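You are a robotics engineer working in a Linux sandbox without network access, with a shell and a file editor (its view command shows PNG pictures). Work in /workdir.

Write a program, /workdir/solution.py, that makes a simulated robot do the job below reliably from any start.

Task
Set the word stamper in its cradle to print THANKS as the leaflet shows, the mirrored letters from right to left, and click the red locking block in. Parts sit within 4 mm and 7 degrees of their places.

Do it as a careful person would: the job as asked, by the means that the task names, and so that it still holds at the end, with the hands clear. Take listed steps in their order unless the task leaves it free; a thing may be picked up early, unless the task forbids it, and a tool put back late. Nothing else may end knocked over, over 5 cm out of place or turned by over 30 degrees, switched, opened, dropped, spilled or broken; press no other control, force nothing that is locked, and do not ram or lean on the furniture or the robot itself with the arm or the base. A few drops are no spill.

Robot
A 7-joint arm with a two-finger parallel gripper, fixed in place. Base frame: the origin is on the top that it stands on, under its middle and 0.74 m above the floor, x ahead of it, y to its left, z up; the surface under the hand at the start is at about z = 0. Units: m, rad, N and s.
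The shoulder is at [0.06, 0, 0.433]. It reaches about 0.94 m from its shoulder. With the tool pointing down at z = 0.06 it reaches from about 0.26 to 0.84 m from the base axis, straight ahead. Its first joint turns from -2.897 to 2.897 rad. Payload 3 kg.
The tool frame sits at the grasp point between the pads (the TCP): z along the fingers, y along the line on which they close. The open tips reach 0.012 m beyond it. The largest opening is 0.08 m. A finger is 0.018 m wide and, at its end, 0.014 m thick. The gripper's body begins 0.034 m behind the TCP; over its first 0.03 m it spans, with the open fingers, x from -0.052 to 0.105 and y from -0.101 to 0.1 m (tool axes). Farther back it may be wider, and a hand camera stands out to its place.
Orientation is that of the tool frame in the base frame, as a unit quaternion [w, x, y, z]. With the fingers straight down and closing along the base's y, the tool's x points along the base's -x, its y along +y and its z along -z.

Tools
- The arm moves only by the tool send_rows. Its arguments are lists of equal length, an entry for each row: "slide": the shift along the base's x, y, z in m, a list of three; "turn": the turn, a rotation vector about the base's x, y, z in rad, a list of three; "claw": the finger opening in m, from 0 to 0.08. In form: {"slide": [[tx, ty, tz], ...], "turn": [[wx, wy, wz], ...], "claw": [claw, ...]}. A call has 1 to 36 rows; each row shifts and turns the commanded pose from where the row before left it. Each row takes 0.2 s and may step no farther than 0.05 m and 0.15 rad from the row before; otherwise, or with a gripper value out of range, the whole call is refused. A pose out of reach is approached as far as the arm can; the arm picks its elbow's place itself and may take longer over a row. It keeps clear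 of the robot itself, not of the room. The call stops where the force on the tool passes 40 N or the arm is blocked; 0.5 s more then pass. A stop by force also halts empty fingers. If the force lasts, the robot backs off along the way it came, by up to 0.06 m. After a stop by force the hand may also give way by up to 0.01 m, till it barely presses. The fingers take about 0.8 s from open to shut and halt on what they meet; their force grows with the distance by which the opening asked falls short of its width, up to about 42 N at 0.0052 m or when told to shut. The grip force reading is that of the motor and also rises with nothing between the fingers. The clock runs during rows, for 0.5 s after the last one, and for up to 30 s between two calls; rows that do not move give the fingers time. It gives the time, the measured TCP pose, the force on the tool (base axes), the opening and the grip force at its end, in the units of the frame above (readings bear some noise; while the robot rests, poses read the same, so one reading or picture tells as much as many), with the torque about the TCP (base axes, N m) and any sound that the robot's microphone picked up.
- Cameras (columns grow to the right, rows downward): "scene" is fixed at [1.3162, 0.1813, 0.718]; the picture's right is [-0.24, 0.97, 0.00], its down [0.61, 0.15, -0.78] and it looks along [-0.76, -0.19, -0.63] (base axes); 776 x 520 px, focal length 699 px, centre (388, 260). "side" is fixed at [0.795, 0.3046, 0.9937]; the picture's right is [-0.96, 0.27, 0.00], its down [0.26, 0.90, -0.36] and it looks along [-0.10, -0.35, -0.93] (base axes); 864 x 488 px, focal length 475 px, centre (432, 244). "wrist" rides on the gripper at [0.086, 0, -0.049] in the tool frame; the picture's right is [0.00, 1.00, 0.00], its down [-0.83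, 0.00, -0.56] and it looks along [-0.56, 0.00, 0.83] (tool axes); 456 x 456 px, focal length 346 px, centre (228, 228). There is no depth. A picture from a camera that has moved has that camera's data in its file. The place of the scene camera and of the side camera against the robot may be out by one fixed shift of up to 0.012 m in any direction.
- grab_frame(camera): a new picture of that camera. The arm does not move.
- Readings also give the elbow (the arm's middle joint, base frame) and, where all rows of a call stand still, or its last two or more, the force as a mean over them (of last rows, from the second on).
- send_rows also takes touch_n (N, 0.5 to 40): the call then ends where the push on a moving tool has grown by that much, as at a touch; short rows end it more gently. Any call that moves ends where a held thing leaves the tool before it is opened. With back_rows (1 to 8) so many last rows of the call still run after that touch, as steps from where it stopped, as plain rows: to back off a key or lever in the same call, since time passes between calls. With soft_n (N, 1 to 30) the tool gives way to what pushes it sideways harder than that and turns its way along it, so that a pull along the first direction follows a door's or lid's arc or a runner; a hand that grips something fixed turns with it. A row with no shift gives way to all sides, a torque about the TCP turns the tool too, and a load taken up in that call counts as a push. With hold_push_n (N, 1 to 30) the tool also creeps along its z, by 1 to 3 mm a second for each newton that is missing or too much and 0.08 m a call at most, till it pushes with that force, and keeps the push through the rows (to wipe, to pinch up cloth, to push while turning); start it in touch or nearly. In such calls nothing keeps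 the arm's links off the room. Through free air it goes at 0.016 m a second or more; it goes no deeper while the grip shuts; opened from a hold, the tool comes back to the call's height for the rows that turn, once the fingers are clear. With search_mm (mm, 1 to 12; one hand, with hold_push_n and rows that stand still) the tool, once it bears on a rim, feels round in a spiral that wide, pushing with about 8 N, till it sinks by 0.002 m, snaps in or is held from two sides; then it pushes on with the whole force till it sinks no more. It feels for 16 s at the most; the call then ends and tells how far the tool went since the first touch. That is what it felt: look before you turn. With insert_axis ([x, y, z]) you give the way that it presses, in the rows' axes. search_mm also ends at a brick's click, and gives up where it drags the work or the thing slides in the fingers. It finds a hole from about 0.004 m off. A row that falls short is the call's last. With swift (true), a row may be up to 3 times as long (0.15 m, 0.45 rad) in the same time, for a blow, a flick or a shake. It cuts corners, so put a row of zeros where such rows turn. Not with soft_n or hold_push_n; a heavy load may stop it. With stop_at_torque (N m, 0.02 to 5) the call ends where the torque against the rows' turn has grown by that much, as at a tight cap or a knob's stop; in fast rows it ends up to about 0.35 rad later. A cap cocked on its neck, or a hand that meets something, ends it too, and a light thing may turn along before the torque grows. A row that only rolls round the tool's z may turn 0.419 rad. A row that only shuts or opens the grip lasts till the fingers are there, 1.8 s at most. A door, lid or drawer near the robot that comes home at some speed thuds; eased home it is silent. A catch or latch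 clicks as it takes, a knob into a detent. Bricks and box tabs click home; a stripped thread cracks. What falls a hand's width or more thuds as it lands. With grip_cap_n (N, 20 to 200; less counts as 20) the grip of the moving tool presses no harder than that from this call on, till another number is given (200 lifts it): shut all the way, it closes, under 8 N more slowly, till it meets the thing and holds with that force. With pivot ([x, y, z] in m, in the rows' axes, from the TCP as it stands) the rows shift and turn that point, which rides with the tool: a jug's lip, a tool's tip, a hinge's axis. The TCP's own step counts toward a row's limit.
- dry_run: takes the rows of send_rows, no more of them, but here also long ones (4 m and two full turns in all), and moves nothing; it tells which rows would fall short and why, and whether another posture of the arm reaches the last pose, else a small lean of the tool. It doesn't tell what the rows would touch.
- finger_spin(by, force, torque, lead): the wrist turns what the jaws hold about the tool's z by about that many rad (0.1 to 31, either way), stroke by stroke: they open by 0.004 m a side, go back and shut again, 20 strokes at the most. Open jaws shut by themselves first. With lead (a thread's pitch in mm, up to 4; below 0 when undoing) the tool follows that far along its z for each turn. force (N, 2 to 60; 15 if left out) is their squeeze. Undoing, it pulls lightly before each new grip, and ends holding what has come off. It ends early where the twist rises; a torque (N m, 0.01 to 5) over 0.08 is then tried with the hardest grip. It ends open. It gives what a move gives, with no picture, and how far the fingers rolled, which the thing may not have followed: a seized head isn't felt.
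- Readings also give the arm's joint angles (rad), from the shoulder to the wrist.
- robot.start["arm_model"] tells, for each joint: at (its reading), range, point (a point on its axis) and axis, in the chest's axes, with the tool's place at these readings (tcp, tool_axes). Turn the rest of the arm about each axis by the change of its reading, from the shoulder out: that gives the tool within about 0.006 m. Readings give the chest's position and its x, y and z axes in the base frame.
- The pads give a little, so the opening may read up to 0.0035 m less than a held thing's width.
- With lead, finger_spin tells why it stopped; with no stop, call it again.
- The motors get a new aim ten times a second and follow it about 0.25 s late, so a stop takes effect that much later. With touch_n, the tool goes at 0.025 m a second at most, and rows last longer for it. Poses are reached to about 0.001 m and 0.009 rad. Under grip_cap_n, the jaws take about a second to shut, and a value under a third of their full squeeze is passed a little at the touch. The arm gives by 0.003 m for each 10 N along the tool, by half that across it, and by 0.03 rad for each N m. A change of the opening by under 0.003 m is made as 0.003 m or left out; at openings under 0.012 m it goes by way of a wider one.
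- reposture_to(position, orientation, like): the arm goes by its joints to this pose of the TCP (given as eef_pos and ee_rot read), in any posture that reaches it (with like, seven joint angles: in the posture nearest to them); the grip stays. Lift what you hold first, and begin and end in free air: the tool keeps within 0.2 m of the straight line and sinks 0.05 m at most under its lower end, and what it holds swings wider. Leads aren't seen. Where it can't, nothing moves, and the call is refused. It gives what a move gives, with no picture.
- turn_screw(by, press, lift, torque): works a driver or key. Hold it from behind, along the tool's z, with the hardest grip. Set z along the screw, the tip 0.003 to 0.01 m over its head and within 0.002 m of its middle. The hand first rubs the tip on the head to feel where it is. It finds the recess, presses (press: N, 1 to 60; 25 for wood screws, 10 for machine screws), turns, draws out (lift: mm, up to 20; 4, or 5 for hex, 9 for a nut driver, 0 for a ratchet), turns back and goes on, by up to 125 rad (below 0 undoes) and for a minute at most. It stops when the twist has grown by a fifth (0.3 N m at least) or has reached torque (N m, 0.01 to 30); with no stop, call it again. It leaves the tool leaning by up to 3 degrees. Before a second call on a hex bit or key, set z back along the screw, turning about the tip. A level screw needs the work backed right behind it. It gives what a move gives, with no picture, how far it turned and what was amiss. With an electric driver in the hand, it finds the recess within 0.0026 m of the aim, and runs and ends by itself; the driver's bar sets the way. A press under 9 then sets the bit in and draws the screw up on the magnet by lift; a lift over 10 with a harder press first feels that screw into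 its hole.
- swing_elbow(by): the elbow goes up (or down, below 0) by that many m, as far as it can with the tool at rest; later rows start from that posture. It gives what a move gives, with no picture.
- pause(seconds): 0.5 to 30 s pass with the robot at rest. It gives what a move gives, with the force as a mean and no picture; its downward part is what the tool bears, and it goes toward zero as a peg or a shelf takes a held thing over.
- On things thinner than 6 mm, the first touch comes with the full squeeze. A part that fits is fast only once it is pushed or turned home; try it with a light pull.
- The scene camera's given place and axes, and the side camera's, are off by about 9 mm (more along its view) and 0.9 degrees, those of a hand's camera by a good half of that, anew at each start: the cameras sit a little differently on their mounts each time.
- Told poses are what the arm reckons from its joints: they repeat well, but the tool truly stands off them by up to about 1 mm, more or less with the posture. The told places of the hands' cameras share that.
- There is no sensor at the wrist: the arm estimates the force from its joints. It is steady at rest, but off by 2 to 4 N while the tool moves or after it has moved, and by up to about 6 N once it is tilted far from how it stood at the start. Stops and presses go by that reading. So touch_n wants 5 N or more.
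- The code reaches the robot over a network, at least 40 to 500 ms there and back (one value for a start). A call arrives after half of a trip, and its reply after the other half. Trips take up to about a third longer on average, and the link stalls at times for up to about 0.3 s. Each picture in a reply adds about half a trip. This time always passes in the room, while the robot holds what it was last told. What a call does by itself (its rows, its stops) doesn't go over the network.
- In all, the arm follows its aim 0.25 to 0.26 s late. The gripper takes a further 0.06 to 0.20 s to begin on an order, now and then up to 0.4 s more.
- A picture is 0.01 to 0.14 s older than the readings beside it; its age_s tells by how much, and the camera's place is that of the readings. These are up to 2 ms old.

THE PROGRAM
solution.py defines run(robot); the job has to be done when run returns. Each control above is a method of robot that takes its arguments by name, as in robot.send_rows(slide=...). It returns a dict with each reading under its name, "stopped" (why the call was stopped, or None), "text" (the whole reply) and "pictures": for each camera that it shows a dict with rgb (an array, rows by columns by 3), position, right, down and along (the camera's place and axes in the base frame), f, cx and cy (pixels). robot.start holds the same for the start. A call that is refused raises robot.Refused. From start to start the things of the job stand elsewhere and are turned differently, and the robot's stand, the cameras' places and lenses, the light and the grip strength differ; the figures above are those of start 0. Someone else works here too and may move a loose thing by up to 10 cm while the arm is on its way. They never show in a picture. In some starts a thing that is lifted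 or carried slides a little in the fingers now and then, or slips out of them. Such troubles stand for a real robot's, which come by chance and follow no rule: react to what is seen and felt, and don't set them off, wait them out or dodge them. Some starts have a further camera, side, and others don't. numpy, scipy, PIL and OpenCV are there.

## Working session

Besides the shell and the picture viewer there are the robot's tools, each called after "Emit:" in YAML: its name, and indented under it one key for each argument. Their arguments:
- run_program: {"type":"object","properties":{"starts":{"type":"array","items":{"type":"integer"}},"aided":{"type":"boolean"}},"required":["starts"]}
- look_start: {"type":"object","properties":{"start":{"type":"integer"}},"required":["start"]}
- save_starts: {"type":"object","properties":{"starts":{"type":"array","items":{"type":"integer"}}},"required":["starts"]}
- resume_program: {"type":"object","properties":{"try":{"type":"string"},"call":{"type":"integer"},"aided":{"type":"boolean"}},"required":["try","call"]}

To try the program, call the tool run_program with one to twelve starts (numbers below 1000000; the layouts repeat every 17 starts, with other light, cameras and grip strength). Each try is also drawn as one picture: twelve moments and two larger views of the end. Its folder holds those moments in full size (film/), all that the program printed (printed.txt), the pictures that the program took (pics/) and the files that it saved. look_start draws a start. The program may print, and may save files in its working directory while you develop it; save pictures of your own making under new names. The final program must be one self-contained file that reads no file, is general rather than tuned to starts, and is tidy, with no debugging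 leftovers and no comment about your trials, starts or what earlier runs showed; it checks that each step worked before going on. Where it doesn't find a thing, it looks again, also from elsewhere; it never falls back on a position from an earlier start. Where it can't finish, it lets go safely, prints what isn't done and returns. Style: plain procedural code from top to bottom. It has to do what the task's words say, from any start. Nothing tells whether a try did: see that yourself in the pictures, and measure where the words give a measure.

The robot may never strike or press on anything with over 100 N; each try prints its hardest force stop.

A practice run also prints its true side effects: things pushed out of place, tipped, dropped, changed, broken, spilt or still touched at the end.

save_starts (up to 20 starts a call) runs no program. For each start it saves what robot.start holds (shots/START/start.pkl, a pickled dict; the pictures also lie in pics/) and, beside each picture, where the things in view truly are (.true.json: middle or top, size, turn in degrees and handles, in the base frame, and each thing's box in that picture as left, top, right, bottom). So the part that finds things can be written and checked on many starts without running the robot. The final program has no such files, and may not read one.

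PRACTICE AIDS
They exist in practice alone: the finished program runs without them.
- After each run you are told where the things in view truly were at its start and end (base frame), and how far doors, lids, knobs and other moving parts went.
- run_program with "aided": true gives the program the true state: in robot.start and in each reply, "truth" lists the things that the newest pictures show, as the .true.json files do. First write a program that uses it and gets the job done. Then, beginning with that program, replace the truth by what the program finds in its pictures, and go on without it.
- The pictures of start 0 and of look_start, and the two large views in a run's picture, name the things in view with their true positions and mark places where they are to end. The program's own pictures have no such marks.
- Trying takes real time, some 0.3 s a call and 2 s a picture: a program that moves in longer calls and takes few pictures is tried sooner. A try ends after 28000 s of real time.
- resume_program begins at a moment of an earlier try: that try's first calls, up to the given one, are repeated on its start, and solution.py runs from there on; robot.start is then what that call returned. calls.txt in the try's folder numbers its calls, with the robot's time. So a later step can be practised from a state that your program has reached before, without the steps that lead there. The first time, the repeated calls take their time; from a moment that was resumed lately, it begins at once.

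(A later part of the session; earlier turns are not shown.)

```bash
cd /workdir && cat src/c_vision.py
```

```text
# ---------------------------------------------------------------- pictures and fitting

def prepare(shot, opening, tint):
    """A hand camera picture with the tool's pose, and its colours measured against the green of the bench (tint)."""
    axes = Rotation.from_matrix(np.stack([shot["right"], shot["down"], shot["along"]], 1)).as_matrix()
    rgb = shot["rgb"].astype(np.float32)
    lab = cv2.cvtColor(rgb / 255, cv2.COLOR_RGB2Lab) * np.float32([1, 1.5, 1.5])
    red, green, blue = cv2.split(np.log(cv2.GaussianBlur(rgb, (0, 0), 0.8) + 8))
    if tint is None:
        greenest = red - green < np.percentile(red - green, 40)
        tint = np.median((red - green)[greenest]), np.median((blue - green)[greenest])
    return SimpleNamespace(tool=rigid(axes, shot["position"]) @ inv(CAMERA), opening=opening, f=shot["f"],
                           centre=np.array([shot["cx"], shot["cy"]]) - 0.5, size=np.array(rgb.shape[1::-1]),
                           lab=cv2.GaussianBlur(lab, (0, 0), 0.6), grey=rgb.mean(2), tint=tint,
                           redness=red - green - tint[0], yellowness=green - blue + tint[1])


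def project(pic, mount, points):
    seen = apply(inv(pic.tool @ mount), points)
    return seen[..., :2] / np.maximum(seen[..., 2:], 1e-3) * pic.f + pic.centre


def on_plane(pic, mount, pixels, height):
    eye = pic.tool @ mount
    rays = np.insert((np.asarray(pixels, float) - pic.centre) / pic.f, 2, 1, axis=-1) @ eye[:3, :3].T
    return eye[:3, 3] + rays * (height - eye[2, 3]) / np.minimum(rays[..., 2:], -1e-3)


def sample(image, pixels, outside=0.0):
    grid = np.clip(pixels, -1e4, 1e4).astype(np.float32)
    return cv2.remap(image, grid, None, cv2.INTER_LINEAR, borderValue=(outside,) * 3)


def nearest_edges(pic, pixels, normal, span):
    """How far along the normal from each pixel the nearest strong edge lies, and how clear it is, from 0 to 1."""
    steps = np.arange(-span - 1, span + 1.01, 0.25)
    line = pixels[:, None] + steps[:, None] * normal[:, None]
    profile = sum(sample(pic.lab, np.clip(line + k * (normal[:, ::-1] * [1, -1])[:, None], 0, pic.size - 1))
                  for k in (-1.5, -0.5, 0.5, 1.5)) / 4
    strength = np.linalg.norm(profile[:, 6:] - profile[:, :-6], axis=2)
    steps = steps[3:-3]
    peak = (strength[:, 1:-1] >= strength[:, :-2]) & (strength[:, 1:-1] >= strength[:, 2:])
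    merit = peak * strength[:, 1:-1] * np.exp(-0.5 * (steps[1:-1] / span) ** 2)
    best, rows = merit.argmax(1) + 1, np.arange(len(pixels))
    before, top, after = (strength[rows, best + k] for k in (-1, 0, 1))
    offset = steps[best] + 0.25 * np.clip(0.5 * (before - after) / np.minimum(before - 2 * top + after, -1e-6), -1, 1)
    return offset, np.clip((top - 2) / 6, 0, 1) * peak.any(1)


def edge_terms(pic, mount, model, pose, span, cover=None):
    """Looks for the model's edges within span pixels of where the pose puts them.

    Gives the offsets in pixels, their weights, and their derivatives by a twist of the thing and of the camera.
    """
    in_camera = inv(pic.tool @ mount) @ pose
    eye = inv(in_camera)[:3, 3]
    sight = eye - model.points
    facing = np.einsum("nki,ni->nk", model.faces, sight) > 0
    outline = facing[:, 0] != facing[:, 1]
    corner = model.faces.sum(1)
    sideways = np.cross(sight, model.tangents)
    sideways *= np.sign((sideways * corner).sum(1))[:, None] / np.linalg.norm(sideways, axis=1)[:, None]
    points = model.points + model.bevel * (np.where(outline[:, None], sideways, corner / np.sqrt(2)) - corner)
    seen = apply(in_camera, points)
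    depth = np.maximum(seen[:, 2:], 1e-3)
    pixels = seen[:, :2] / depth * pic.f + pic.centre
    blockers = [solids(inv(pose) @ pic.tool, fingers(pic.opening)), solids(np.eye(4), model.walls)]
    keep = (pixels > 3).all(1) & (pixels < pic.size - 4).all(1) & (outline | (span <= 4))
    keep[keep] = ~hidden(model.points[keep], eye, joined(blockers))
    if cover is not None:
        keep[keep] = ~hidden(apply(pose, model.points[keep]), apply(pose, eye), cover)
    if keep.sum() < 10:
        return np.zeros(0), np.zeros(0), np.zeros((0, 6)), np.zeros((0, 6))
    points, seen, depth, pixels = points[keep], seen[keep], depth[keep], pixels[keep]
    plane = np.cross(seen, model.tangents[keep] @ in_camera[:3, :3].T)
    plane /= np.linalg.norm(plane[:, :2], axis=1)[:, None]
    offset, weight = nearest_edges(pic, pixels, plane[:, :2], span)
    pull = plane * pic.f / depth
    own = pull @ in_camera[:3, :3]
    return offset, weight, np.hstack([own, np.cross(points, own)]), -np.hstack([pull, np.cross(seen, pull)])


def robust_step(offset, weight, jacobian, span, slack, drift):
    """The step that best explains the offsets, with the sum of all steps held near zero within slack."""
    step = np.zeros(len(slack))
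    for scale in (1.0, 0.5, 0.25, 0.25):
        trust = weight / (1 + ((offset - jacobian @ step) / max(0.4, span * scale)) ** 2) / (3 + span ** 2 / 2)
        normal = jacobian.T @ (trust[:, None] * jacobian) + np.diag(slack ** -2.0)
        step = np.linalg.solve(normal, jacobian.T @ (trust * offset) - drift / slack ** 2)
    return step


ON_BENCH = np.array([20 * MM, 20 * MM, 0.05 * MM, 0.001, 0.001, 0.3])


def refine(pics, mount, model, pose, spans, slack=ON_BENCH, frame=np.eye(3), cover=None):
    """Moves the pose till the model's edges lie on the pictures' edges; slack is along the axes of frame.

    Gives the pose and the share of the edges that are found in place.
    """
    drift = np.zeros(6)
    for span in spans:
        terms = [edge_terms(pic, mount, model, pose, span, cover) for pic in pics]
        offset, weight, jacobian, _ = joined(terms)
        basis = np.kron(np.eye(2), pose[:3, :3].T @ frame)
        step = robust_step(offset, weight, jacobian @ basis, span, slack, drift)
        drift += step
        twist = basis @ step
        pose = pose @ rigid(twist[3:], twist[:3])
    misses = (offset - jacobian @ twist) / np.maximum(1, 0.35 * MM * np.linalg.norm(jacobian[:, :3], axis=1))
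    return pose, np.sum(np.exp(-misses ** 2 / 2) * np.minimum(1, 2 * weight)) / max(1, len(misses))


def best_of(fits):
    return max(fits, key=lambda fit: fit[1], default=(None, 0.0))


def silhouette(pic, mount, pose, parts, grow=0.0):
    mask = np.zeros(pic.grey.shape, np.uint8)
    for part in parts:
        pixels = project(pic, mount, apply(pose, corners(part + [[-grow], [grow]])))
        cv2.fillConvexPoly(mask, cv2.convexHull(np.int32(np.clip(pixels, -2e4, 2e4) * 16)), 1, shift=4)
    return mask > 0


def covered(pic, mount, boxes, grow):
    """The pixels in which these boxes, grown by that much, hide the bench."""
    coarse = np.indices(pic.size[::-1] // 3).transpose(1, 2, 0)[..., ::-1] * 3 + 1
    ground = on_plane(pic, mount, coarse.reshape(-1, 2), 0.0)
    mask = hidden(ground, (pic.tool @ mount)[:3, 3], (boxes[0], boxes[1], boxes[2] + grow))
    return cv2.resize(np.uint8(mask.reshape(coarse.shape[:2])), pic.size, interpolation=cv2.INTER_NEAREST) > 0


def in_view(pic, mount, points, cover):
    pixels = project(pic, mount, points)
    outside = (pixels < 1).any() or (pixels > pic.size - 2).any()
    return not (outside or hidden(points, (pic.tool @ mount)[:3, 3], cover).any())


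def scale_at(pic, mount, pose):
    """Pixels to the m at a pose."""
    return pic.f / distance(pic.tool @ mount, pose)


def steepness(pic, mount, point):
    """The cosine of the angle from straight down at which the camera sees a point."""
    sight = (pic.tool @ mount)[:3, 3] - point
    return sight[2] / np.linalg.norm(sight)


def spans_for(pic, mount, pose, doubt):
    """Narrowing search widths in pixels for a pose that may be out by doubt."""
    widest = max(2, doubt * scale_at(pic, mount, pose))
    return [int(round(span)) for span in np.geomspace(widest, 2, 4)] + [2]


def overlap(pic, mount, model, pose, evidence, reach):
    """Slides a thing over the bench by up to reach pixels till its silhouette covers the most evidence."""
    mask = silhouette(pic, mount, pose, model.parts)
    left, top, width, height = cv2.boundingRect(np.uint8(mask))
    if width == 0:
        return 0.0, pose
    field = np.pad(evidence, reach)[top:top + height + 2 * reach, left:left + width + 2 * reach]
    score = cv2.matchTemplate(field, np.float32(mask[top:top + height, left:left + width]), cv2.TM_CCORR)
    _, best, _, place = cv2.minMaxLoc(score)
    middle = apply(pose, model.parts[-1].mean(0))
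    moved = on_plane(pic, mount, project(pic, mount, middle) + place - reach, middle[2])
    return best, shifted(*(moved - middle)) @ pose


def blobs(mask, least, most=np.inf):
    """The connected patches of a mask whose size lies between these numbers of pixels, largest first."""
    count, labels, stats, _ = cv2.connectedComponentsWithStats(np.uint8(mask), connectivity=4)
    sizes = stats[:, cv2.CC_STAT_AREA]
    return [labels == k for k in np.argsort(-sizes) if k and least <= sizes[k] <= most]


def grown(mask, pixels):
    return cv2.dilate(np.uint8(mask), np.ones((2 * pixels + 1,) * 2, np.uint8)) > 0


def pixels_of(mask):
    return np.argwhere(mask)[:, ::-1].astype(float)


def footprint(pic, mount, mask, height):
    """Pose, length and width of the least rectangle round a patch that lies at this height."""
    ground = on_plane(pic, mount, cv2.convexHull(np.int32(pixels_of(mask)))[:, 0], height)
    (x, y), (a, b), turn = cv2.minAreaRect(np.float32(ground[:, :2]))
    return flat(x, y, (turn + 90 * (b > a)) * DEG), max(a, b), min(a, b)


def things_mask(pic):
    return cv2.morphologyEx(np.uint8(pic.redness > 0.2), cv2.MORPH_OPEN, np.ones((3, 3), np.uint8)) > 0


def brass_mask(pic):
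    return (pic.redness > 0.2) & (pic.yellowness > 0.4)


def lattice(frame, space):
    """Points all through a box in a frame, 2.5 mm apart."""
    return apply(frame, np.stack(np.meshgrid(*(np.arange(*extent, 2.5 * MM) for extent in space.T), indexing="ij"), 3))


def behind(pic, mount, mask, points):
    """For each point of a lattice, 1 where it lies behind the mask, else 0; NaN where it is out of the picture."""
    pixels = project(pic, mount, points.reshape(len(points), -1, 3))
    return sample(np.float32(mask), pixels, np.nan).reshape(points.shape[:3])


def evidence_for(pic, mask):
    return np.float32(mask) - np.float32(pic.redness < 0.2)


def likeness(pic, mount, name, pose):
    """The edges that a picture shows on a held thing, laid on its body, as a model to follow it by."""
    body = [box(10.1, 12.1, (-12.8, 14.3))] if name in GLYPHS else MODELS[name].walls
    mask = silhouette(pic, mount, pose, body, 1 * MM) & ~silhouette(pic, mount, pic.tool, fingers(pic.opening), 0.7 * MM)
    slopes = np.stack([cv2.Sobel(cv2.GaussianBlur(pic.lab, (0, 0), 1), -1, *order) for order in ((1, 0), (0, 1))], 3)
    steepest = np.linalg.norm(slopes, axis=3).argmax(2)
    slope = np.take_along_axis(slopes, steepest[..., None, None], 2)[:, :, 0]
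    mask &= cv2.Canny(*cv2.split(np.int16(slope * 10)), 70, 110, L2gradient=True) > 0
    pixels, normal = pixels_of(mask), slope[mask] / np.linalg.norm(slope[mask], axis=1)[:, None]
    if len(pixels) < 50:
        return MODELS[name]
    offset, weight = nearest_edges(pic, pixels, normal, 2)
    eye = inv(pose) @ pic.tool @ mount
    ends = apply(eye, np.insert((pixels + offset[:, None] * normal - pic.centre) / pic.f, 2, 1, axis=1))
    enter, leave = crossings(ends, eye[:3, 3], solids(np.eye(4), body))
    depth = np.where(leave - enter > -2.5 * MM, 1 - leave, np.inf).min(1)
    keep = (weight > 0.4) & (np.abs(offset) < 1) & (depth < 1)
    sight = (ends - eye[:3, 3])[keep]
    return SimpleNamespace(points=eye[:3, 3] + sight * (depth[keep, None] - 0.1 * MM), faces=np.stack([-sight, sight], 1),
                           tangents=np.cross(np.insert(normal[keep], 2, 0, axis=1), UP) @ eye[:3, :3].T,
                           walls=MODELS[name].walls, bevel=0.0)
```

```bash
cd /workdir && cat src/d_find.py
```

```text
# ---------------------------------------------------------------- finding the things

LOOSE = np.array([15 * MM] * 3 + [0.03, 0.03, 0.1])


def find_cradle(pic, mount):
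    brown = (pic.redness > 0.34) & (pic.yellowness < 0.35)
    for patch in blobs(cv2.morphologyEx(np.uint8(brown), cv2.MORPH_CLOSE, np.ones((5, 5), np.uint8)), 600):
        guess, length, width = footprint(pic, mount, patch, 0.012)
        if 0.14 < length < 0.2 and 0.06 < width < 0.1:
            pose, found = refine([pic], mount, CRADLE, guess, (6, 4, 3, 2, 2), LOOSE)
            if found > 0.55:
                return flat(*pose[:2, 3], heading(pose))
    return None


def sight_cradle(pic, mount, pose, rough):
    """The cradle's pose in the camera's frame, or None; rough, where the camera's place is hardly known yet."""
    if rough:
        _, pose = overlap(pic, mount, CRADLE, pose, evidence_for(pic, pic.redness > 0.34), 50)
    pose, found = refine([pic], mount, CRADLE, pose, (12, 8, 6) * rough + (4, 3, 2, 2), LOOSE)
    return inv(pic.tool @ mount) @ pose if found > 0.58 else None


def calibrate(sightings, cradle):
    """The camera's place on the hand and the cradle's pose that best explain all (tool, cradle in camera) pairs.

    Also gives the misfit in m.
    """
    marks = corners(box(70, 28, (12, 30)))
    slack = np.array([8 * MM] * 3 + [0.012] * 3 + [20 * MM, 20 * MM, 1 * MM, 0.004, 0.004, 0.1])

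    def unpack(x):
        return CAMERA @ rigid(x[3:6], x[:3]), cradle @ rigid(x[9:], x[6:9])

    def misfit(x):
        mount, pose = unpack(x)
        errors = []
        for tool, seen in sightings:
            told, shown = apply(inv(tool @ mount) @ pose, marks), apply(seen, marks)
            errors.append((told[:, :2] / told[:, 2:] - shown[:, :2] / shown[:, 2:]).ravel() / 0.004)
        return np.concatenate(errors + [x / slack])

    fit = least_squares(misfit, np.zeros(12), x_scale=slack, loss="soft_l1")
    return *unpack(fit.x), np.sqrt(np.mean(fit.fun[:-12] ** 2)) * 0.004 * 0.2


def leaflet_guesses(pic, mount, cradle):
    """Where the leaflet's face may be, from the straight lower edge that the printed paper turns to the cradle."""
    bench = pic.redness < 0.2
    paper = things_mask(pic) & ~covered(pic, mount, solids(pic.tool, fingers(pic.opening)), 9 * MM)
    white = 1.5 * np.median(pic.grey[bench])
    paper = sum(patch for patch in blobs(paper, 1500) if np.median(pic.redness[patch]) < 0.38
                and np.percentile(pic.grey[patch], 80) > max(white, 1.25 * np.percentile(pic.grey[patch], 20)))
    ground = on_plane(pic, mount, pixels_of((paper > 0) & grown(bench, 1)), 0.0)
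    most, guesses = 50, []
    for yaw in np.arange(0, 360, 0.5) * DEG:
        frame = flat(*cradle[:2, 3], yaw)
        local = apply(inv(frame), ground)
        counts, edges = np.histogram(local[:, 1], np.arange(0.1, 0.5, 2 * MM))
        line = edges[np.argmax(counts[1:] + counts[:-1]) + 1]
        along = np.sort(local[np.abs(local[:, 1] - line) < 2.5 * MM, 0])
        if len(along) > most and along[0] < 0.15 and along[-1] > -0.15:
            most = len(along)
            guesses = [frame @ shifted(x, line) @ LEAFLET_LEAN for x in (along[0] + 0.21, along[-1] - 0.21)]
    return guesses


def find_leaflet(pics, mount, cradle):
    slack = np.array([20 * MM, 20 * MM, 1 * MM, 0.002, 0.002, 0.05])
    pose, found = best_of(refine(pics, mount, LEAFLET, guess, (12, 8, 6, 4, 3, 2), slack)
                          for pic in pics for guess in leaflet_guesses(pic, mount, cradle))
    dbg('leaflet', round(found, 2))
    return pose if found > 0.4 else None


def read_face(pic, mount, face, reach, names):
    """The best match of these glyphs within reach mm of a block's face: score, name and the block's pose."""
    y, x = np.mgrid[-11 - reach:12 + reach, -9 - reach:10 + reach] * MM
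    patch = sample(pic.grey, project(pic, mount, apply(face, np.dstack([x, y, 0 * x]))))
    best = -1.0, None, None
    for name in names:
        _, score, _, place = cv2.minMaxLoc(cv2.matchTemplate(patch, GLYPHS[name], cv2.TM_CCOEFF_NORMED))
        if score > best[0]:
            best = score, name, face @ shifted(*(np.array(place) - reach) * MM) @ inv(GLYPH_FACE)
    return best


def find_letter(pic, mount, patch, cover):
    """Name and pose of a letter that stands face up in a patch of the picture."""
    height = LETTER.parts[0][1, 2] + GLYPH_FACE[2, 3]
    ground = on_plane(pic, mount, pixels_of(patch), height)
    middle = ground.mean(0)
    if steepness(pic, mount, middle) < 0.66:
        return None, None
    reach = int(np.clip(np.linalg.norm(ground - middle, axis=1).max() / MM - 8, 6, 40))
    reads = [read_face(pic, mount, flat(*middle[:2], yaw, height), reach, GLYPHS) for yaw in np.arange(36) * 10 * DEG]
    score, name, pose = max(reads, key=lambda read: read[0])
    if score < 0.6 or not in_view(pic, mount, apply(pose @ GLYPH_FACE, corners(box(9, 11, 0))), cover):
        return None, None
    if scale_at(pic, mount, pose) * MM < 1.1:
        return (name, pose) if score > 0.72 else (None, None)
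    pose, found = refine([pic], mount, LETTER, pose, spans_for(pic, mount, pose, 1.5 * MM), cover=cover)
    score, again, _ = read_face(pic, mount, pose @ GLYPH_FACE, 2, GLYPHS)
    return (name, pose) if found > 0.5 and score > 0.68 and again == name else (None, None)


def block_fits(pic, mount, name, patch, cover):
    """The poses in which a block may rest in a patch of the picture, each with how well its edges fit."""
    model, evidence, fits = MODELS[name], evidence_for(pic, patch), []
    for turn in ((0, np.pi / 2, 0), (np.pi / 2, 0, 0), (np.pi, 0, 0)):
        rest = resting(name, rigid(turn))
        x, y, height = on_plane(pic, mount, pixels_of(patch).mean(0), rest[2, 3])
        reach = int(0.008 * scale_at(pic, mount, shifted(x, y, height))) + 1
        _, pose = max((overlap(pic, mount, model, flat(x, y, yaw * DEG) @ rest, evidence, reach)
                       for yaw in range(0, 180, 10)), key=lambda fit: fit[0])
        for guess in (pose, pose @ rigid(rest[2, :3] * np.pi / 2)):
            fits.append(refine([pic], mount, model, guess, spans_for(pic, mount, guess, 2 * MM), cover=cover))
    return fits


def inked(pics, mount, pose, cover):
    """The contrast on what would be a letter's face at this pose, from 0 to 1; middling where no picture shows it."""
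    face = apply(pose, [(x * MM, y * MM, LETTER.parts[0][1, 2]) for x in range(-7, 8) for y in range(-9, 10)])
    contrasts = []
    for pic in pics:
        sight = (pic.tool @ mount)[:3, 3] - face.mean(0)
        if sight @ pose[:3, 2] > 0.3 * np.linalg.norm(sight) and in_view(pic, mount, face, cover):
            dark, light = np.percentile(sample(pic.grey, project(pic, mount, face[None])), (15, 90))
            contrasts.append(1 - dark / (light + 1))
    return np.mean(contrasts or [0.35])


def find_fallen(views, mount, name, cover):
    """The pose of a letter that lies on a side or on its head, from (picture, patch) pairs, or None."""
    pics = [pic for pic, _ in views]
    guesses = [pose for pic, patch in views for pose, found in block_fits(pic, mount, name, patch, cover) if found > 0.4]
    fits = [refine(pics, mount, LETTER, guess, (4, 3, 2, 2), cover=cover) for guess in guesses]
    pose, score = best_of((pose @ turn, found + inked(pics, mount, pose @ turn, cover)) for pose, found in fits
                          for turn in HALF_TURNS if found > 0.45 and (pose @ turn)[2, 2] < 0.5)
    dbg('fallen', name, len(views), round(score, 2), pose is not None and (v6(pose), pose[:3, 2], inked(pics, mount, pose, cover)))
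    return pose if score > 0.85 else None


def find_lump(pics, mount, name, frame, space, known):
    """Where, within a space, a block lies on or against other things: a level pose along its outline, or None.

    It fills the space that has its colour in all pictures, but for those in which known things hide that space.
    """
    grid = lattice(frame, space)
    least, most = (0.72, np.inf) if name == "lock" else (0.2, 0.46)
    colours = np.array([behind(pic, mount, (pic.redness > least) & (pic.redness < most) & (pic.yellowness < 0.38), grid)
                        for pic in pics])
    likely = (colours > 0.3).sum(0) >= 2
    seen = ~np.array([hidden(grid[likely], (pic.tool @ mount)[:3, 3], joined([known, solids(pic.tool, fingers(pic.opening))]))
                      for pic in pics])
    filled = np.zeros(likely.shape)
    filled[likely] = ((seen & (colours[:, likely] > 0.3)).sum(0) >= 2) * 0.25 ** (seen & (colours[:, likely] <= 0.3)).sum(0)
    density = uniform_filter(filled, 7, mode="constant")
    middle = grid.reshape(-1, 3)[density.argmax()]
    dbg('perched', name, round(density.max(), 2), apply(inv(frame), middle) / MM, len(pics))
    if density.max() < 0.6:
        return None
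    for _ in range(4):
        lump = grid[(filled > 0.5) & (density > 0.3) & (np.linalg.norm(grid - middle, axis=3) < 19 * MM)]
        middle = lump.mean(0)
    return flat(*middle[:2], cv2.minAreaRect(np.float32(lump[:, :2]))[2] * DEG, middle[2])


def find_channel(pic, mount, brass, cover):
    """The pose of the channel, standing on its handle, from the patch of brass that it shows."""
    guess, length, _ = footprint(pic, mount, brass, 0.04)
    if not 0.09 < length < 0.2:
        return None
    evidence = evidence_for(pic, things_mask(pic))
    evidence[covered(pic, mount, cover, 3 * MM)] = 0
    reach = int((0.012 + max(0, 0.147 - length) / 2) * scale_at(pic, mount, guess))
    fits = []
    for end in (0, 180):
        _, pose = max((overlap(pic, mount, CHANNEL, guess @ flat(0, 0, (end + yaw) * DEG), evidence, reach)
                       for yaw in range(-12, 13, 3)), key=lambda fit: fit[0])
        spans = spans_for(pic, mount, pose, 2.5 * MM)
        fits += [refine([pic], mount, CHANNEL, pose @ shifted(x * MM), spans, cover=cover) for x in (-4, 0, 4)]
    pose, found = best_of(fit for fit in fits if shows_red(pic, mount, fit[0], RED_END))
    wood = (pic.redness > 0.36) & (pic.yellowness < 0.35)
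    dbg('wood', round(found, 2), wood[silhouette(pic, mount, pose, [box(45, 8, (44, 44))])].mean().round(2)) if found > 0.45 else 0
    return pose if found > 0.45 and wood[silhouette(pic, mount, pose, [box(45, 8, (44, 44))])].mean() < 0.4 else None


def find_fallen_channel(pics, mount, place, cover):
    """The pose of the channel in any stance near a place, or None. Brass that shows from all sides gives its axis."""
    grid = lattice(shifted(*place[:2]), box(200, 200, (1, 85)))
    votes = sum((behind(pic, mount, brass_mask(pic), grid) > 0.5) - 1.0 * (behind(pic, mount, pic.redness < 0.2, grid) > 0.5)
                for pic in pics)
    brass = grid[votes >= max(2, votes.max() - 1)]
    if len(brass) < 300:
        return None
    middle = brass.mean(0)
    along = np.linalg.eigh(np.cov(brass.T))[1][:, 2]
    rod = grid[(votes >= 2) & (np.linalg.norm(np.cross(grid - middle, along), axis=3) < 8 * MM)] - middle
    if len(rod) < 100:
        return None
    middle += along * np.percentile(rod @ along, (1, 99)).mean()
    guesses = [rigid(Rotation.align_vectors([end], [[1, 0, 0]])[0].as_matrix(), middle) @ rigid((roll * DEG, 0, 0))
               @ shifted(z=-0.037) for end in (along, -along) for roll in range(0, 360, 20)]
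    slack, fits = np.array([10 * MM] * 3 + [0.2] * 3), []
    for _ in range(3):
        for guess in guesses:
            pose, found = refine(pics, mount, CHANNEL, guess, (10, 7, 4, 3, 2), slack, cover=cover)
            red = np.concatenate([pic.redness[silhouette(pic, mount, pose, CHANNEL.parts[1:2])] > 0.85 for pic in pics])
            fits.append((pose, found + min(0.1, red.sum() / (len(red) + 1) / 2)))
        pose, score = best_of(fits)
        guesses = [pose @ end @ shifted(*step * 5 * MM) for step in (*np.eye(3), *-np.eye(3)) for end in HALF_TURNS[:2]]
    dbg('fallen channel', len(brass), np.sort([fit[1] for fit in fits])[-6:], pose is not None and (v6(pose), pose[2, :3]))
    return pose if score > 0.62 else None


def shows_red(pic, mount, pose, face):
    """Whether most of a level face of a thing at this pose is red in the picture."""
    points = np.stack(np.meshgrid(*np.linspace(*face, 5).T), -1).reshape(1, -1, 3)
    return np.mean(sample(pic.redness, project(pic, mount, apply(pose, points))) > 0.85) > 0.3


def standing(cell, without=()):
    """The boxes of all things whose place is known, but for these; of the leaflet, and of the wall behind it."""
    wall = apply(inv(cell.cradle) @ cell.leaflet, corners(LEAFLET.parts[0]))[:, 1].max() / MM
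    groups = [solids(cell.cradle, CRADLE.walls + [box(1500, (wall, wall + 300), (0, 1500))]),
              solids(cell.leaflet, [box(213, (-4, 170), (-60, 302)), box((-700, -290), (-4, 170), (-60, 302))])]
    groups += [solids(pose, bulk(name)) for name, pose in cell.poses.items() if name not in without]
    return joined(groups)


def cover_in(cell, pic):
    """The boxes that may hide the bench in a picture: the fixed and the seated things, the fingers and their load."""
    cover = [standing(cell, cell.poses.keys() - cell.seated), solids(pic.tool, fingers(pic.opening))]
    if cell.held:
        cover.append(solids(pic.tool @ cell.in_hand, bulk(cell.held)))
    return joined(cover)


def take_stock(cell, pic):
    """Notes where the picture shows loose things on the bench.

    Gives their names, and the place and patch of all that is as large as a block but was not recognised.
    """
    mount, cover = cell.mount, cover_in(cell, pic)
    free = things_mask(pic) & ~covered(pic, mount, cover, 3 * MM)
    wanted = set(MODELS) - cell.seated - {cell.held}
    seen, strays = {}, []
    if "channel" in wanted:
        brass = cv2.morphologyEx(np.uint8(free & brass_mask(pic)), cv2.MORPH_CLOSE, np.ones((5, 5), np.uint8))
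        for patch in blobs(brass, 300)[:2]:
            pose = find_channel(pic, mount, patch, cover)
            if pose is not None:
                seen["channel"] = pose
                free &= ~silhouette(pic, mount, pose, CHANNEL.parts, 3 * MM)
                break
            strays.append(patch)
        free &= ~grown(brass, 4)
    red = free & (pic.redness > 0.8)
    for patch in block_patches(pic, mount, red, 1500) if "lock" in wanted else ():
        pose, found = best_of(block_fits(pic, mount, "lock", patch, cover))
        if found > 0.6 and in_view(pic, mount, apply(pose, corners(box(10, 14, 14))).clip(min=(-2, -2, 0)), cover):
            seen["lock"] = nearest_like("lock", pose, cell.poses.get("lock", pose))
        else:
            strays.append(patch)
    queue = block_patches(pic, mount, free & ~grown(red, 3), 6000)
    while queue:
        patch = queue.pop()
        name, pose = find_letter(pic, mount, patch, cover)
        if name in wanted and name not in seen:
            seen[name] = pose
            queue += block_patches(pic, mount, patch & ~silhouette(pic, mount, pose, bulk(name), 2 * MM), 6000)
        else:
            strays.append(patch)
    for name in (wanted & cell.poses.keys()) - seen.keys():
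        if any(distance(pose, cell.poses[name]) < 12 * MM for pose in seen.values()):
            del cell.poses[name]
    cell.poses.update(seen)
    return set(seen), [(on_plane(pic, mount, pixels_of(patch).mean(0), 0.013), patch) for patch in strays]


def block_patches(pic, mount, mask, most):
    """The patches on the bench, within the arm's range, that are as large as a block and up to most square mm."""
    patches = []
    for patch in blobs(mask, 50):
        middle = shifted(*on_plane(pic, mount, pixels_of(patch).mean(0), 0.013))
        area, way = patch.sum() / (scale_at(pic, mount, middle) * MM) ** 2, distance(pic.tool @ mount, middle)
        near = way < 0.2 or way < 0.75 and steepness(pic, mount, middle[:3, 3]) > 0.55
        if 250 < area < most and near and 0.2 < np.hypot(*middle[:2, 3]) < 1.0:
            around = grown(np.pad(patch, 6), 6) & ~grown(np.pad(patch, 6), 3)
            if np.pad(pic.redness < 0.2, 6)[around].mean() > 0.4:
                patches.append(patch)
    return patches
```

```bash
cd /workdir && cat src/e_motion.py
```

```text
# ---------------------------------------------------------------- moving the arm

SHOULDER = np.array([0.06, 0.0, 0.433])
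UPPER_ARM, FOREARM = complex(0.316, 0.0825), complex(0.384, -0.0825)
WRIST_BEHIND, WRIST_ASIDE = 0.2068, 0.088
JOINT_LOW = np.array([-2.86, -1.72, -2.86, 0.10, -2.86, -0.57, -3.64])
JOINT_HIGH = np.array([2.86, 1.72, 2.86, 3.03, 2.86, 3.12, 2.07])
WRIST_MIDDLE = 45 * DEG


class Trouble(Exception):
    """The job can't be taken further."""


class Lost(Exception):
    """The thing in work has left the hand, or isn't where it was."""


def note(cell, reply):
    cell.reply = reply
    cell.sounds += [line for line in reply["text"].splitlines() if line.startswith("heard")]
    dbg('sound', cell.sounds[-1]) if 'heard' in reply["text"] else 0
    cell.tool = rigid(Rotation.from_quat(np.roll(reply["ee_rot"], -1)).as_matrix(), reply["eef_pos"])
    if cell.held and (reply["opening"] < 5 * MM or "left the tool" in (reply["stopped"] or "")):
        dbg('DROP', cell.held, v6(cell.tool), reply["time"], reply["opening"], (reply["stopped"] or "")[:60])
        cell.poses[cell.held] = resting(cell.held, cell.tool @ cell.in_hand)
        cell.held, cell.aim, cell.lock_tried = None, cell.tool, False
        raise Lost


def polar(pose):
    """A tool pose as bearing, radius and height about the first joint, two angles of lean, and the wrist's turn."""
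    x, y = pose[:2, 3] - SHOULDER[:2]
    bearing = np.arctan2(y, x)
    local = flat(0, 0, -bearing) @ pose @ inv(DOWN)
    axis = np.cross(UP, local[:3, 2])
    lean = axis / max(np.linalg.norm(axis), 1e-9) * np.arctan2(np.linalg.norm(axis), local[2, 2])
    return np.array([bearing, np.hypot(x, y), pose[2, 3], *lean[:2], wrap(heading(rigid(-lean) @ local), WRIST_MIDDLE)])


def from_polar(bearing, radius, height, lean_x=0.0, lean_y=0.0, turn=0.0):
    return flat(*SHOULDER[:2], bearing) @ rigid((lean_x, lean_y, 0), (radius, 0, height)) @ flat(0, 0, turn) @ DOWN


def posture(tool):
    """The arm's plain posture, elbow up, at a tool pose: joint angles, elbow, wrist and reach to spare; or None."""
    roll = np.linspace(JOINT_LOW[6], JOINT_HIGH[6], 400)
    aside = np.stack([-np.cos(roll), np.sin(roll), 0 * roll], 1) @ tool[:3, :3].T
    wrist = apply(tool, (0, 0, -WRIST_BEHIND)) - WRIST_ASIDE * aside - SHOULDER
    bearing = np.arctan2(wrist[:, 1], wrist[:, 0])
    outward = np.stack([np.cos(bearing), np.sin(bearing), 0 * roll], 1)
    target = wrist[:, 2] + 1j * np.hypot(wrist[:, 0], wrist[:, 1])
    upper, fore, span = abs(UPPER_ARM), abs(FOREARM), np.abs(target)
    bend = np.arccos(np.clip((upper ** 2 + span ** 2 - fore ** 2) / (2 * upper * span), -1, 1))
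    elbow = upper * np.exp(1j * (np.angle(target) - bend))
    shoulder_pitch, fore_pitch = np.angle(elbow / UPPER_ARM), np.angle((target - elbow) / FOREARM) % (2 * np.pi)
    along = np.cos(fore_pitch)[:, None] * UP + np.sin(fore_pitch)[:, None] * outward
    hinge, level = np.cross(aside, tool[:3, 2]), np.cross(UP, outward)
    joints = np.stack([bearing, shoulder_pitch, 0 * roll, fore_pitch - shoulder_pitch,
                       np.arctan2((np.cross(level, hinge) * along).sum(1), (level * hinge).sum(1)),
                       np.arctan2((along * aside).sum(1), along @ tool[:3, 2]), roll], 1)
    skew, spare = (along * hinge).sum(1), upper + fore - span
    fits = ((skew * np.roll(skew, 1) <= 0) & (spare > 2 * MM) & (np.abs(joints[:, 4]) < 1.9)
            & (joints > JOINT_LOW + 0.09).all(1) & (joints < JOINT_HIGH - 0.09).all(1))
    if not fits.any():
        return None
    k = np.argmin(np.where(fits, np.abs(joints[:, 4]), np.inf))
    return SimpleNamespace(joints=joints[k], elbow=SHOULDER + elbow[k].real * UP + elbow[k].imag * outward[k],
                           wrist=SHOULDER + wrist[k], spare=spare[k])


def in_reach(tool):
    return posture(tool) is not None


def raised(pose, height):
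    return shifted(z=height) @ pose


def backed(tool, way):
    return tool @ shifted(z=-way)


def arm_solids(arm):
    """Boxes round the forearm and the wrist, with room for the elbow to swing."""
    along = (arm.elbow - arm.wrist) / np.linalg.norm(arm.elbow - arm.wrist)
    side = np.cross(UP, arm.wrist - SHOULDER)
    side /= np.linalg.norm(side)
    return solids(rigid(np.stack([np.cross(side, along), side, along], 1), arm.wrist), [box(70, 100, (-60, 390))])


def clearance(tool, opening, others, load=None):
    """The least room round the arm, the hand and what it carries; below 0 also where the pose is out of reach."""
    arm = posture(tool)
    if arm is None:
        return -1.0
    middles, axes, half = boxes = joined([solids(tool, HAND + fingers(opening)), arm_solids(arm)])
    over_bench = (middles[:, 2] - (np.abs(axes[:, 2]) * half).sum(1)).min()
    if load is not None:
        boxes = joined([boxes, solids(tool @ load[0], load[1])])
    return min(gap(boxes, others), 4 * (over_bench - 1.2 * MM))


def load_of(cell):
    return (cell.in_hand, bulk(cell.held)) if cell.held else None


def straight(start, goal, step=0.02, turn=0.08):
    count = int(np.ceil(max(distance(start, goal) / step, angle_between(start, goal) / turn, 1)))
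    twist, shift = rotvec(goal @ inv(start)), goal[:3, 3] - start[:3, 3]
    return [rigid(rigid(twist * t)[:3, :3] @ start[:3, :3], start[:3, 3] + shift * t)
            for t in np.linspace(0, 1, count + 1)[1:]]


def route(start, goal, height, radius=0.5):
    """Poses up to a height, round the first joint and down; the wrist turns no nearer the robot than radius."""
    a, b = polar(start), polar(goal)
    stops = np.array([a, a, a, b, b, b])
    stops[1:5, 2] = np.maximum(stops[1:5, 2], height)
    if np.linalg.norm((a - b)[3:]) > 0.3:
        stops[2:4, 1] = np.maximum(stops[2:4, 1], radius)
    poses = []
    for p, q in zip(stops, stops[1:]):
        rows = max(distance(from_polar(*p), from_polar(*q)) / 0.028, np.linalg.norm((p - q)[[0, 3, 4, 5]]) / 0.09)
        poses += [from_polar(*(p + (q - p) * t)) for t in np.linspace(0, 1, int(np.ceil(rows - 1e-6)) + 1)[1:]]
    return poses or [goal]


def rows_for(poses, claw):
    return dict(slide=[(b[:3, 3] - a[:3, 3]).tolist() for a, b in zip(poses, poses[1:])],
                turn=[rotvec(b @ inv(a)).tolist() for a, b in zip(poses, poses[1:])], claw=[claw] * (len(poses) - 1))


def arm_can(cell, poses):
    """Whether the arm, from its present posture, can go through these poses."""
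    few = [poses[k] for k in np.unique(np.linspace(0, len(poses) - 1, 36).round().astype(int))]
    try:
        answer = cell.robot.dry_run(**rows_for([cell.aim] + few, cell.claw))
    except cell.robot.Refused:
        return False
    dbg('dry', answer["text"][:200]) if "fall short" in answer["text"] else 0
    return "fall short" not in answer["text"]


def follow(cell, poses, **options):
    """Sends the tool through these poses, one to a row. Gives False where it was stopped or fell short.

    Rows add to the arm's own aim, which it doesn't tell; cell.aim is kept near it by the poses at which it rests.
    """
    poses = [cell.aim] + poses
    for first in range(0, len(poses) - 1, 36):
        part = poses[first:first + 37]
        note(cell, cell.robot.send_rows(**rows_for(part, cell.claw), **options))
        cell.aim = part[-1]
        astray = distance(cell.tool, cell.aim) > 8 * MM or angle_between(cell.tool, cell.aim) > 0.06
        if cell.reply["stopped"] or astray and not options:
            dbg('short', (cell.reply["stopped"] or '')[:70], v6(inv(cell.aim) @ cell.tool), cell.reply["wrist_force"], cell.reply["joint angles"])
            cell.aim = cell.tool
            return False
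    if len(poses) > 2 and poses[-1] is poses[-2] and not options:
        share = 0.5 if distance(cell.tool, cell.aim) < 1.5 * MM else 0.9
        cell.aim = cell.aim @ rigid(rotvec(inv(cell.aim) @ cell.tool) / 2, (inv(cell.aim) @ cell.tool)[:3, 3] * share)
    return True


def move(cell, goal, step=0.015, **options):
    return follow(cell, straight(cell.aim, goal, step)[:-1] + [goal] * (1 if options else 2), **options)


def line_up(cell, goal, within):
    """Moves till the measured pose is within so many mm of the goal, along the tool's axes."""
    for _ in range(5):
        move(cell, goal, 0.008)
        dbg('   line', v6(inv(goal) @ cell.tool))
        if (np.abs((inv(goal) @ cell.tool)[:3, 3]) < np.array(within) * MM).all():
            break


def set_claw(cell, opening):
    if opening != cell.claw:
        cell.claw = opening
        follow(cell, [cell.aim])


def clear_route(cell, goal):
    """The lowest route to the goal on which the hand and its load touch nothing; if need be, it turns over the cradle."""
    others, load, opening = standing(cell, [cell.held]), load_of(cell), max(cell.claw, cell.reply["opening"])
    room = [min(10 * MM, clearance(pose, opening, others, load)) - 1 * MM for pose in (cell.aim, goal)]
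    hubs = [from_polar(polar(cell.cradle)[0], np.clip(radius, 0.45, 0.65), 0.2, *turns)
            for _, radius, _, *turns in map(polar, (cell.aim, goal))]
    for stops in ([cell.aim, goal], [cell.aim, *hubs, goal]):
        for height in (0.09, 0.115, 0.15, 0.22, 0.3, 0.4):
            poses = [pose for a, b in zip(stops, stops[1:]) for pose in route(a, b, height)]
            if all(clearance(pose, opening, others, load) > (min(room) if distance(pose, cell.aim) < 0.06 else room[1])
                   for pose in poses):
                return poses
    return None


def untwist(cell, goal):
    """High over the cradle, brings the arm into its plain posture, with the wrist turned as the goal needs it."""
    bearing, radius, height, *rest = polar(cell.aim)
    for stop in (from_polar(bearing, radius, max(height, 0.16), *rest), from_polar(polar(cell.cradle)[0], 0.58, 0.25, *rest)):
        poses = clear_route(cell, stop)
        if poses and arm_can(cell, poses):
            follow(cell, poses)
    home = from_polar(polar(cell.cradle)[0], 0.58, 0.3, turn=np.clip(polar(goal)[5], -1.7, 3.3))
    dbg('untwist', cell.reply["joint angles"])
    try:
        note(cell, cell.robot.reposture_to(position=home[:3, 3].tolist(), like=posture(home).joints.tolist(),
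                                           orientation=np.roll(Rotation.from_matrix(home[:3, :3]).as_quat(), 1).tolist()))
        cell.aim = cell.tool
    except cell.robot.Refused:
        pass


def raise_elbow(cell):
    if abs(cell.reply["joint angles"][2]) > 0.35:
        dbg('elbow', cell.reply["joint angles"], cell.reply["time"])
        try:
            note(cell, cell.robot.swing_elbow(by=0.2))
        except cell.robot.Refused:
            pass
        dbg('   ->', cell.reply["joint angles"], cell.reply["time"], v6(inv(cell.aim) @ cell.tool), cell.reply["stopped"])


def travel(cell, goal):
    """Takes the hand to a pose over all that stands on the bench. Gives False where it finds no way."""
    for attempt in range(3):
        if clearance(goal, max(cell.claw, cell.reply["opening"]), standing(cell, [cell.held]), load_of(cell)) < 0:
            return False
        poses = clear_route(cell, goal)
        if attempt or abs(cell.reply["joint angles"][4]) > 2.1 or poses is None:
            untwist(cell, goal)
            poses = clear_route(cell, goal)
        if poses and arm_can(cell, poses):
            eased = straight(([cell.aim] + poses)[-2], goal, 0.012, 0.04)[:-1]
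            if follow(cell, poses[:-1] + eased + [goal] * 2):
                raise_elbow(cell)
                return True
            if "force" in (cell.reply["stopped"] or ""):
                return False
        elif attempt:
            return False
    return False
```

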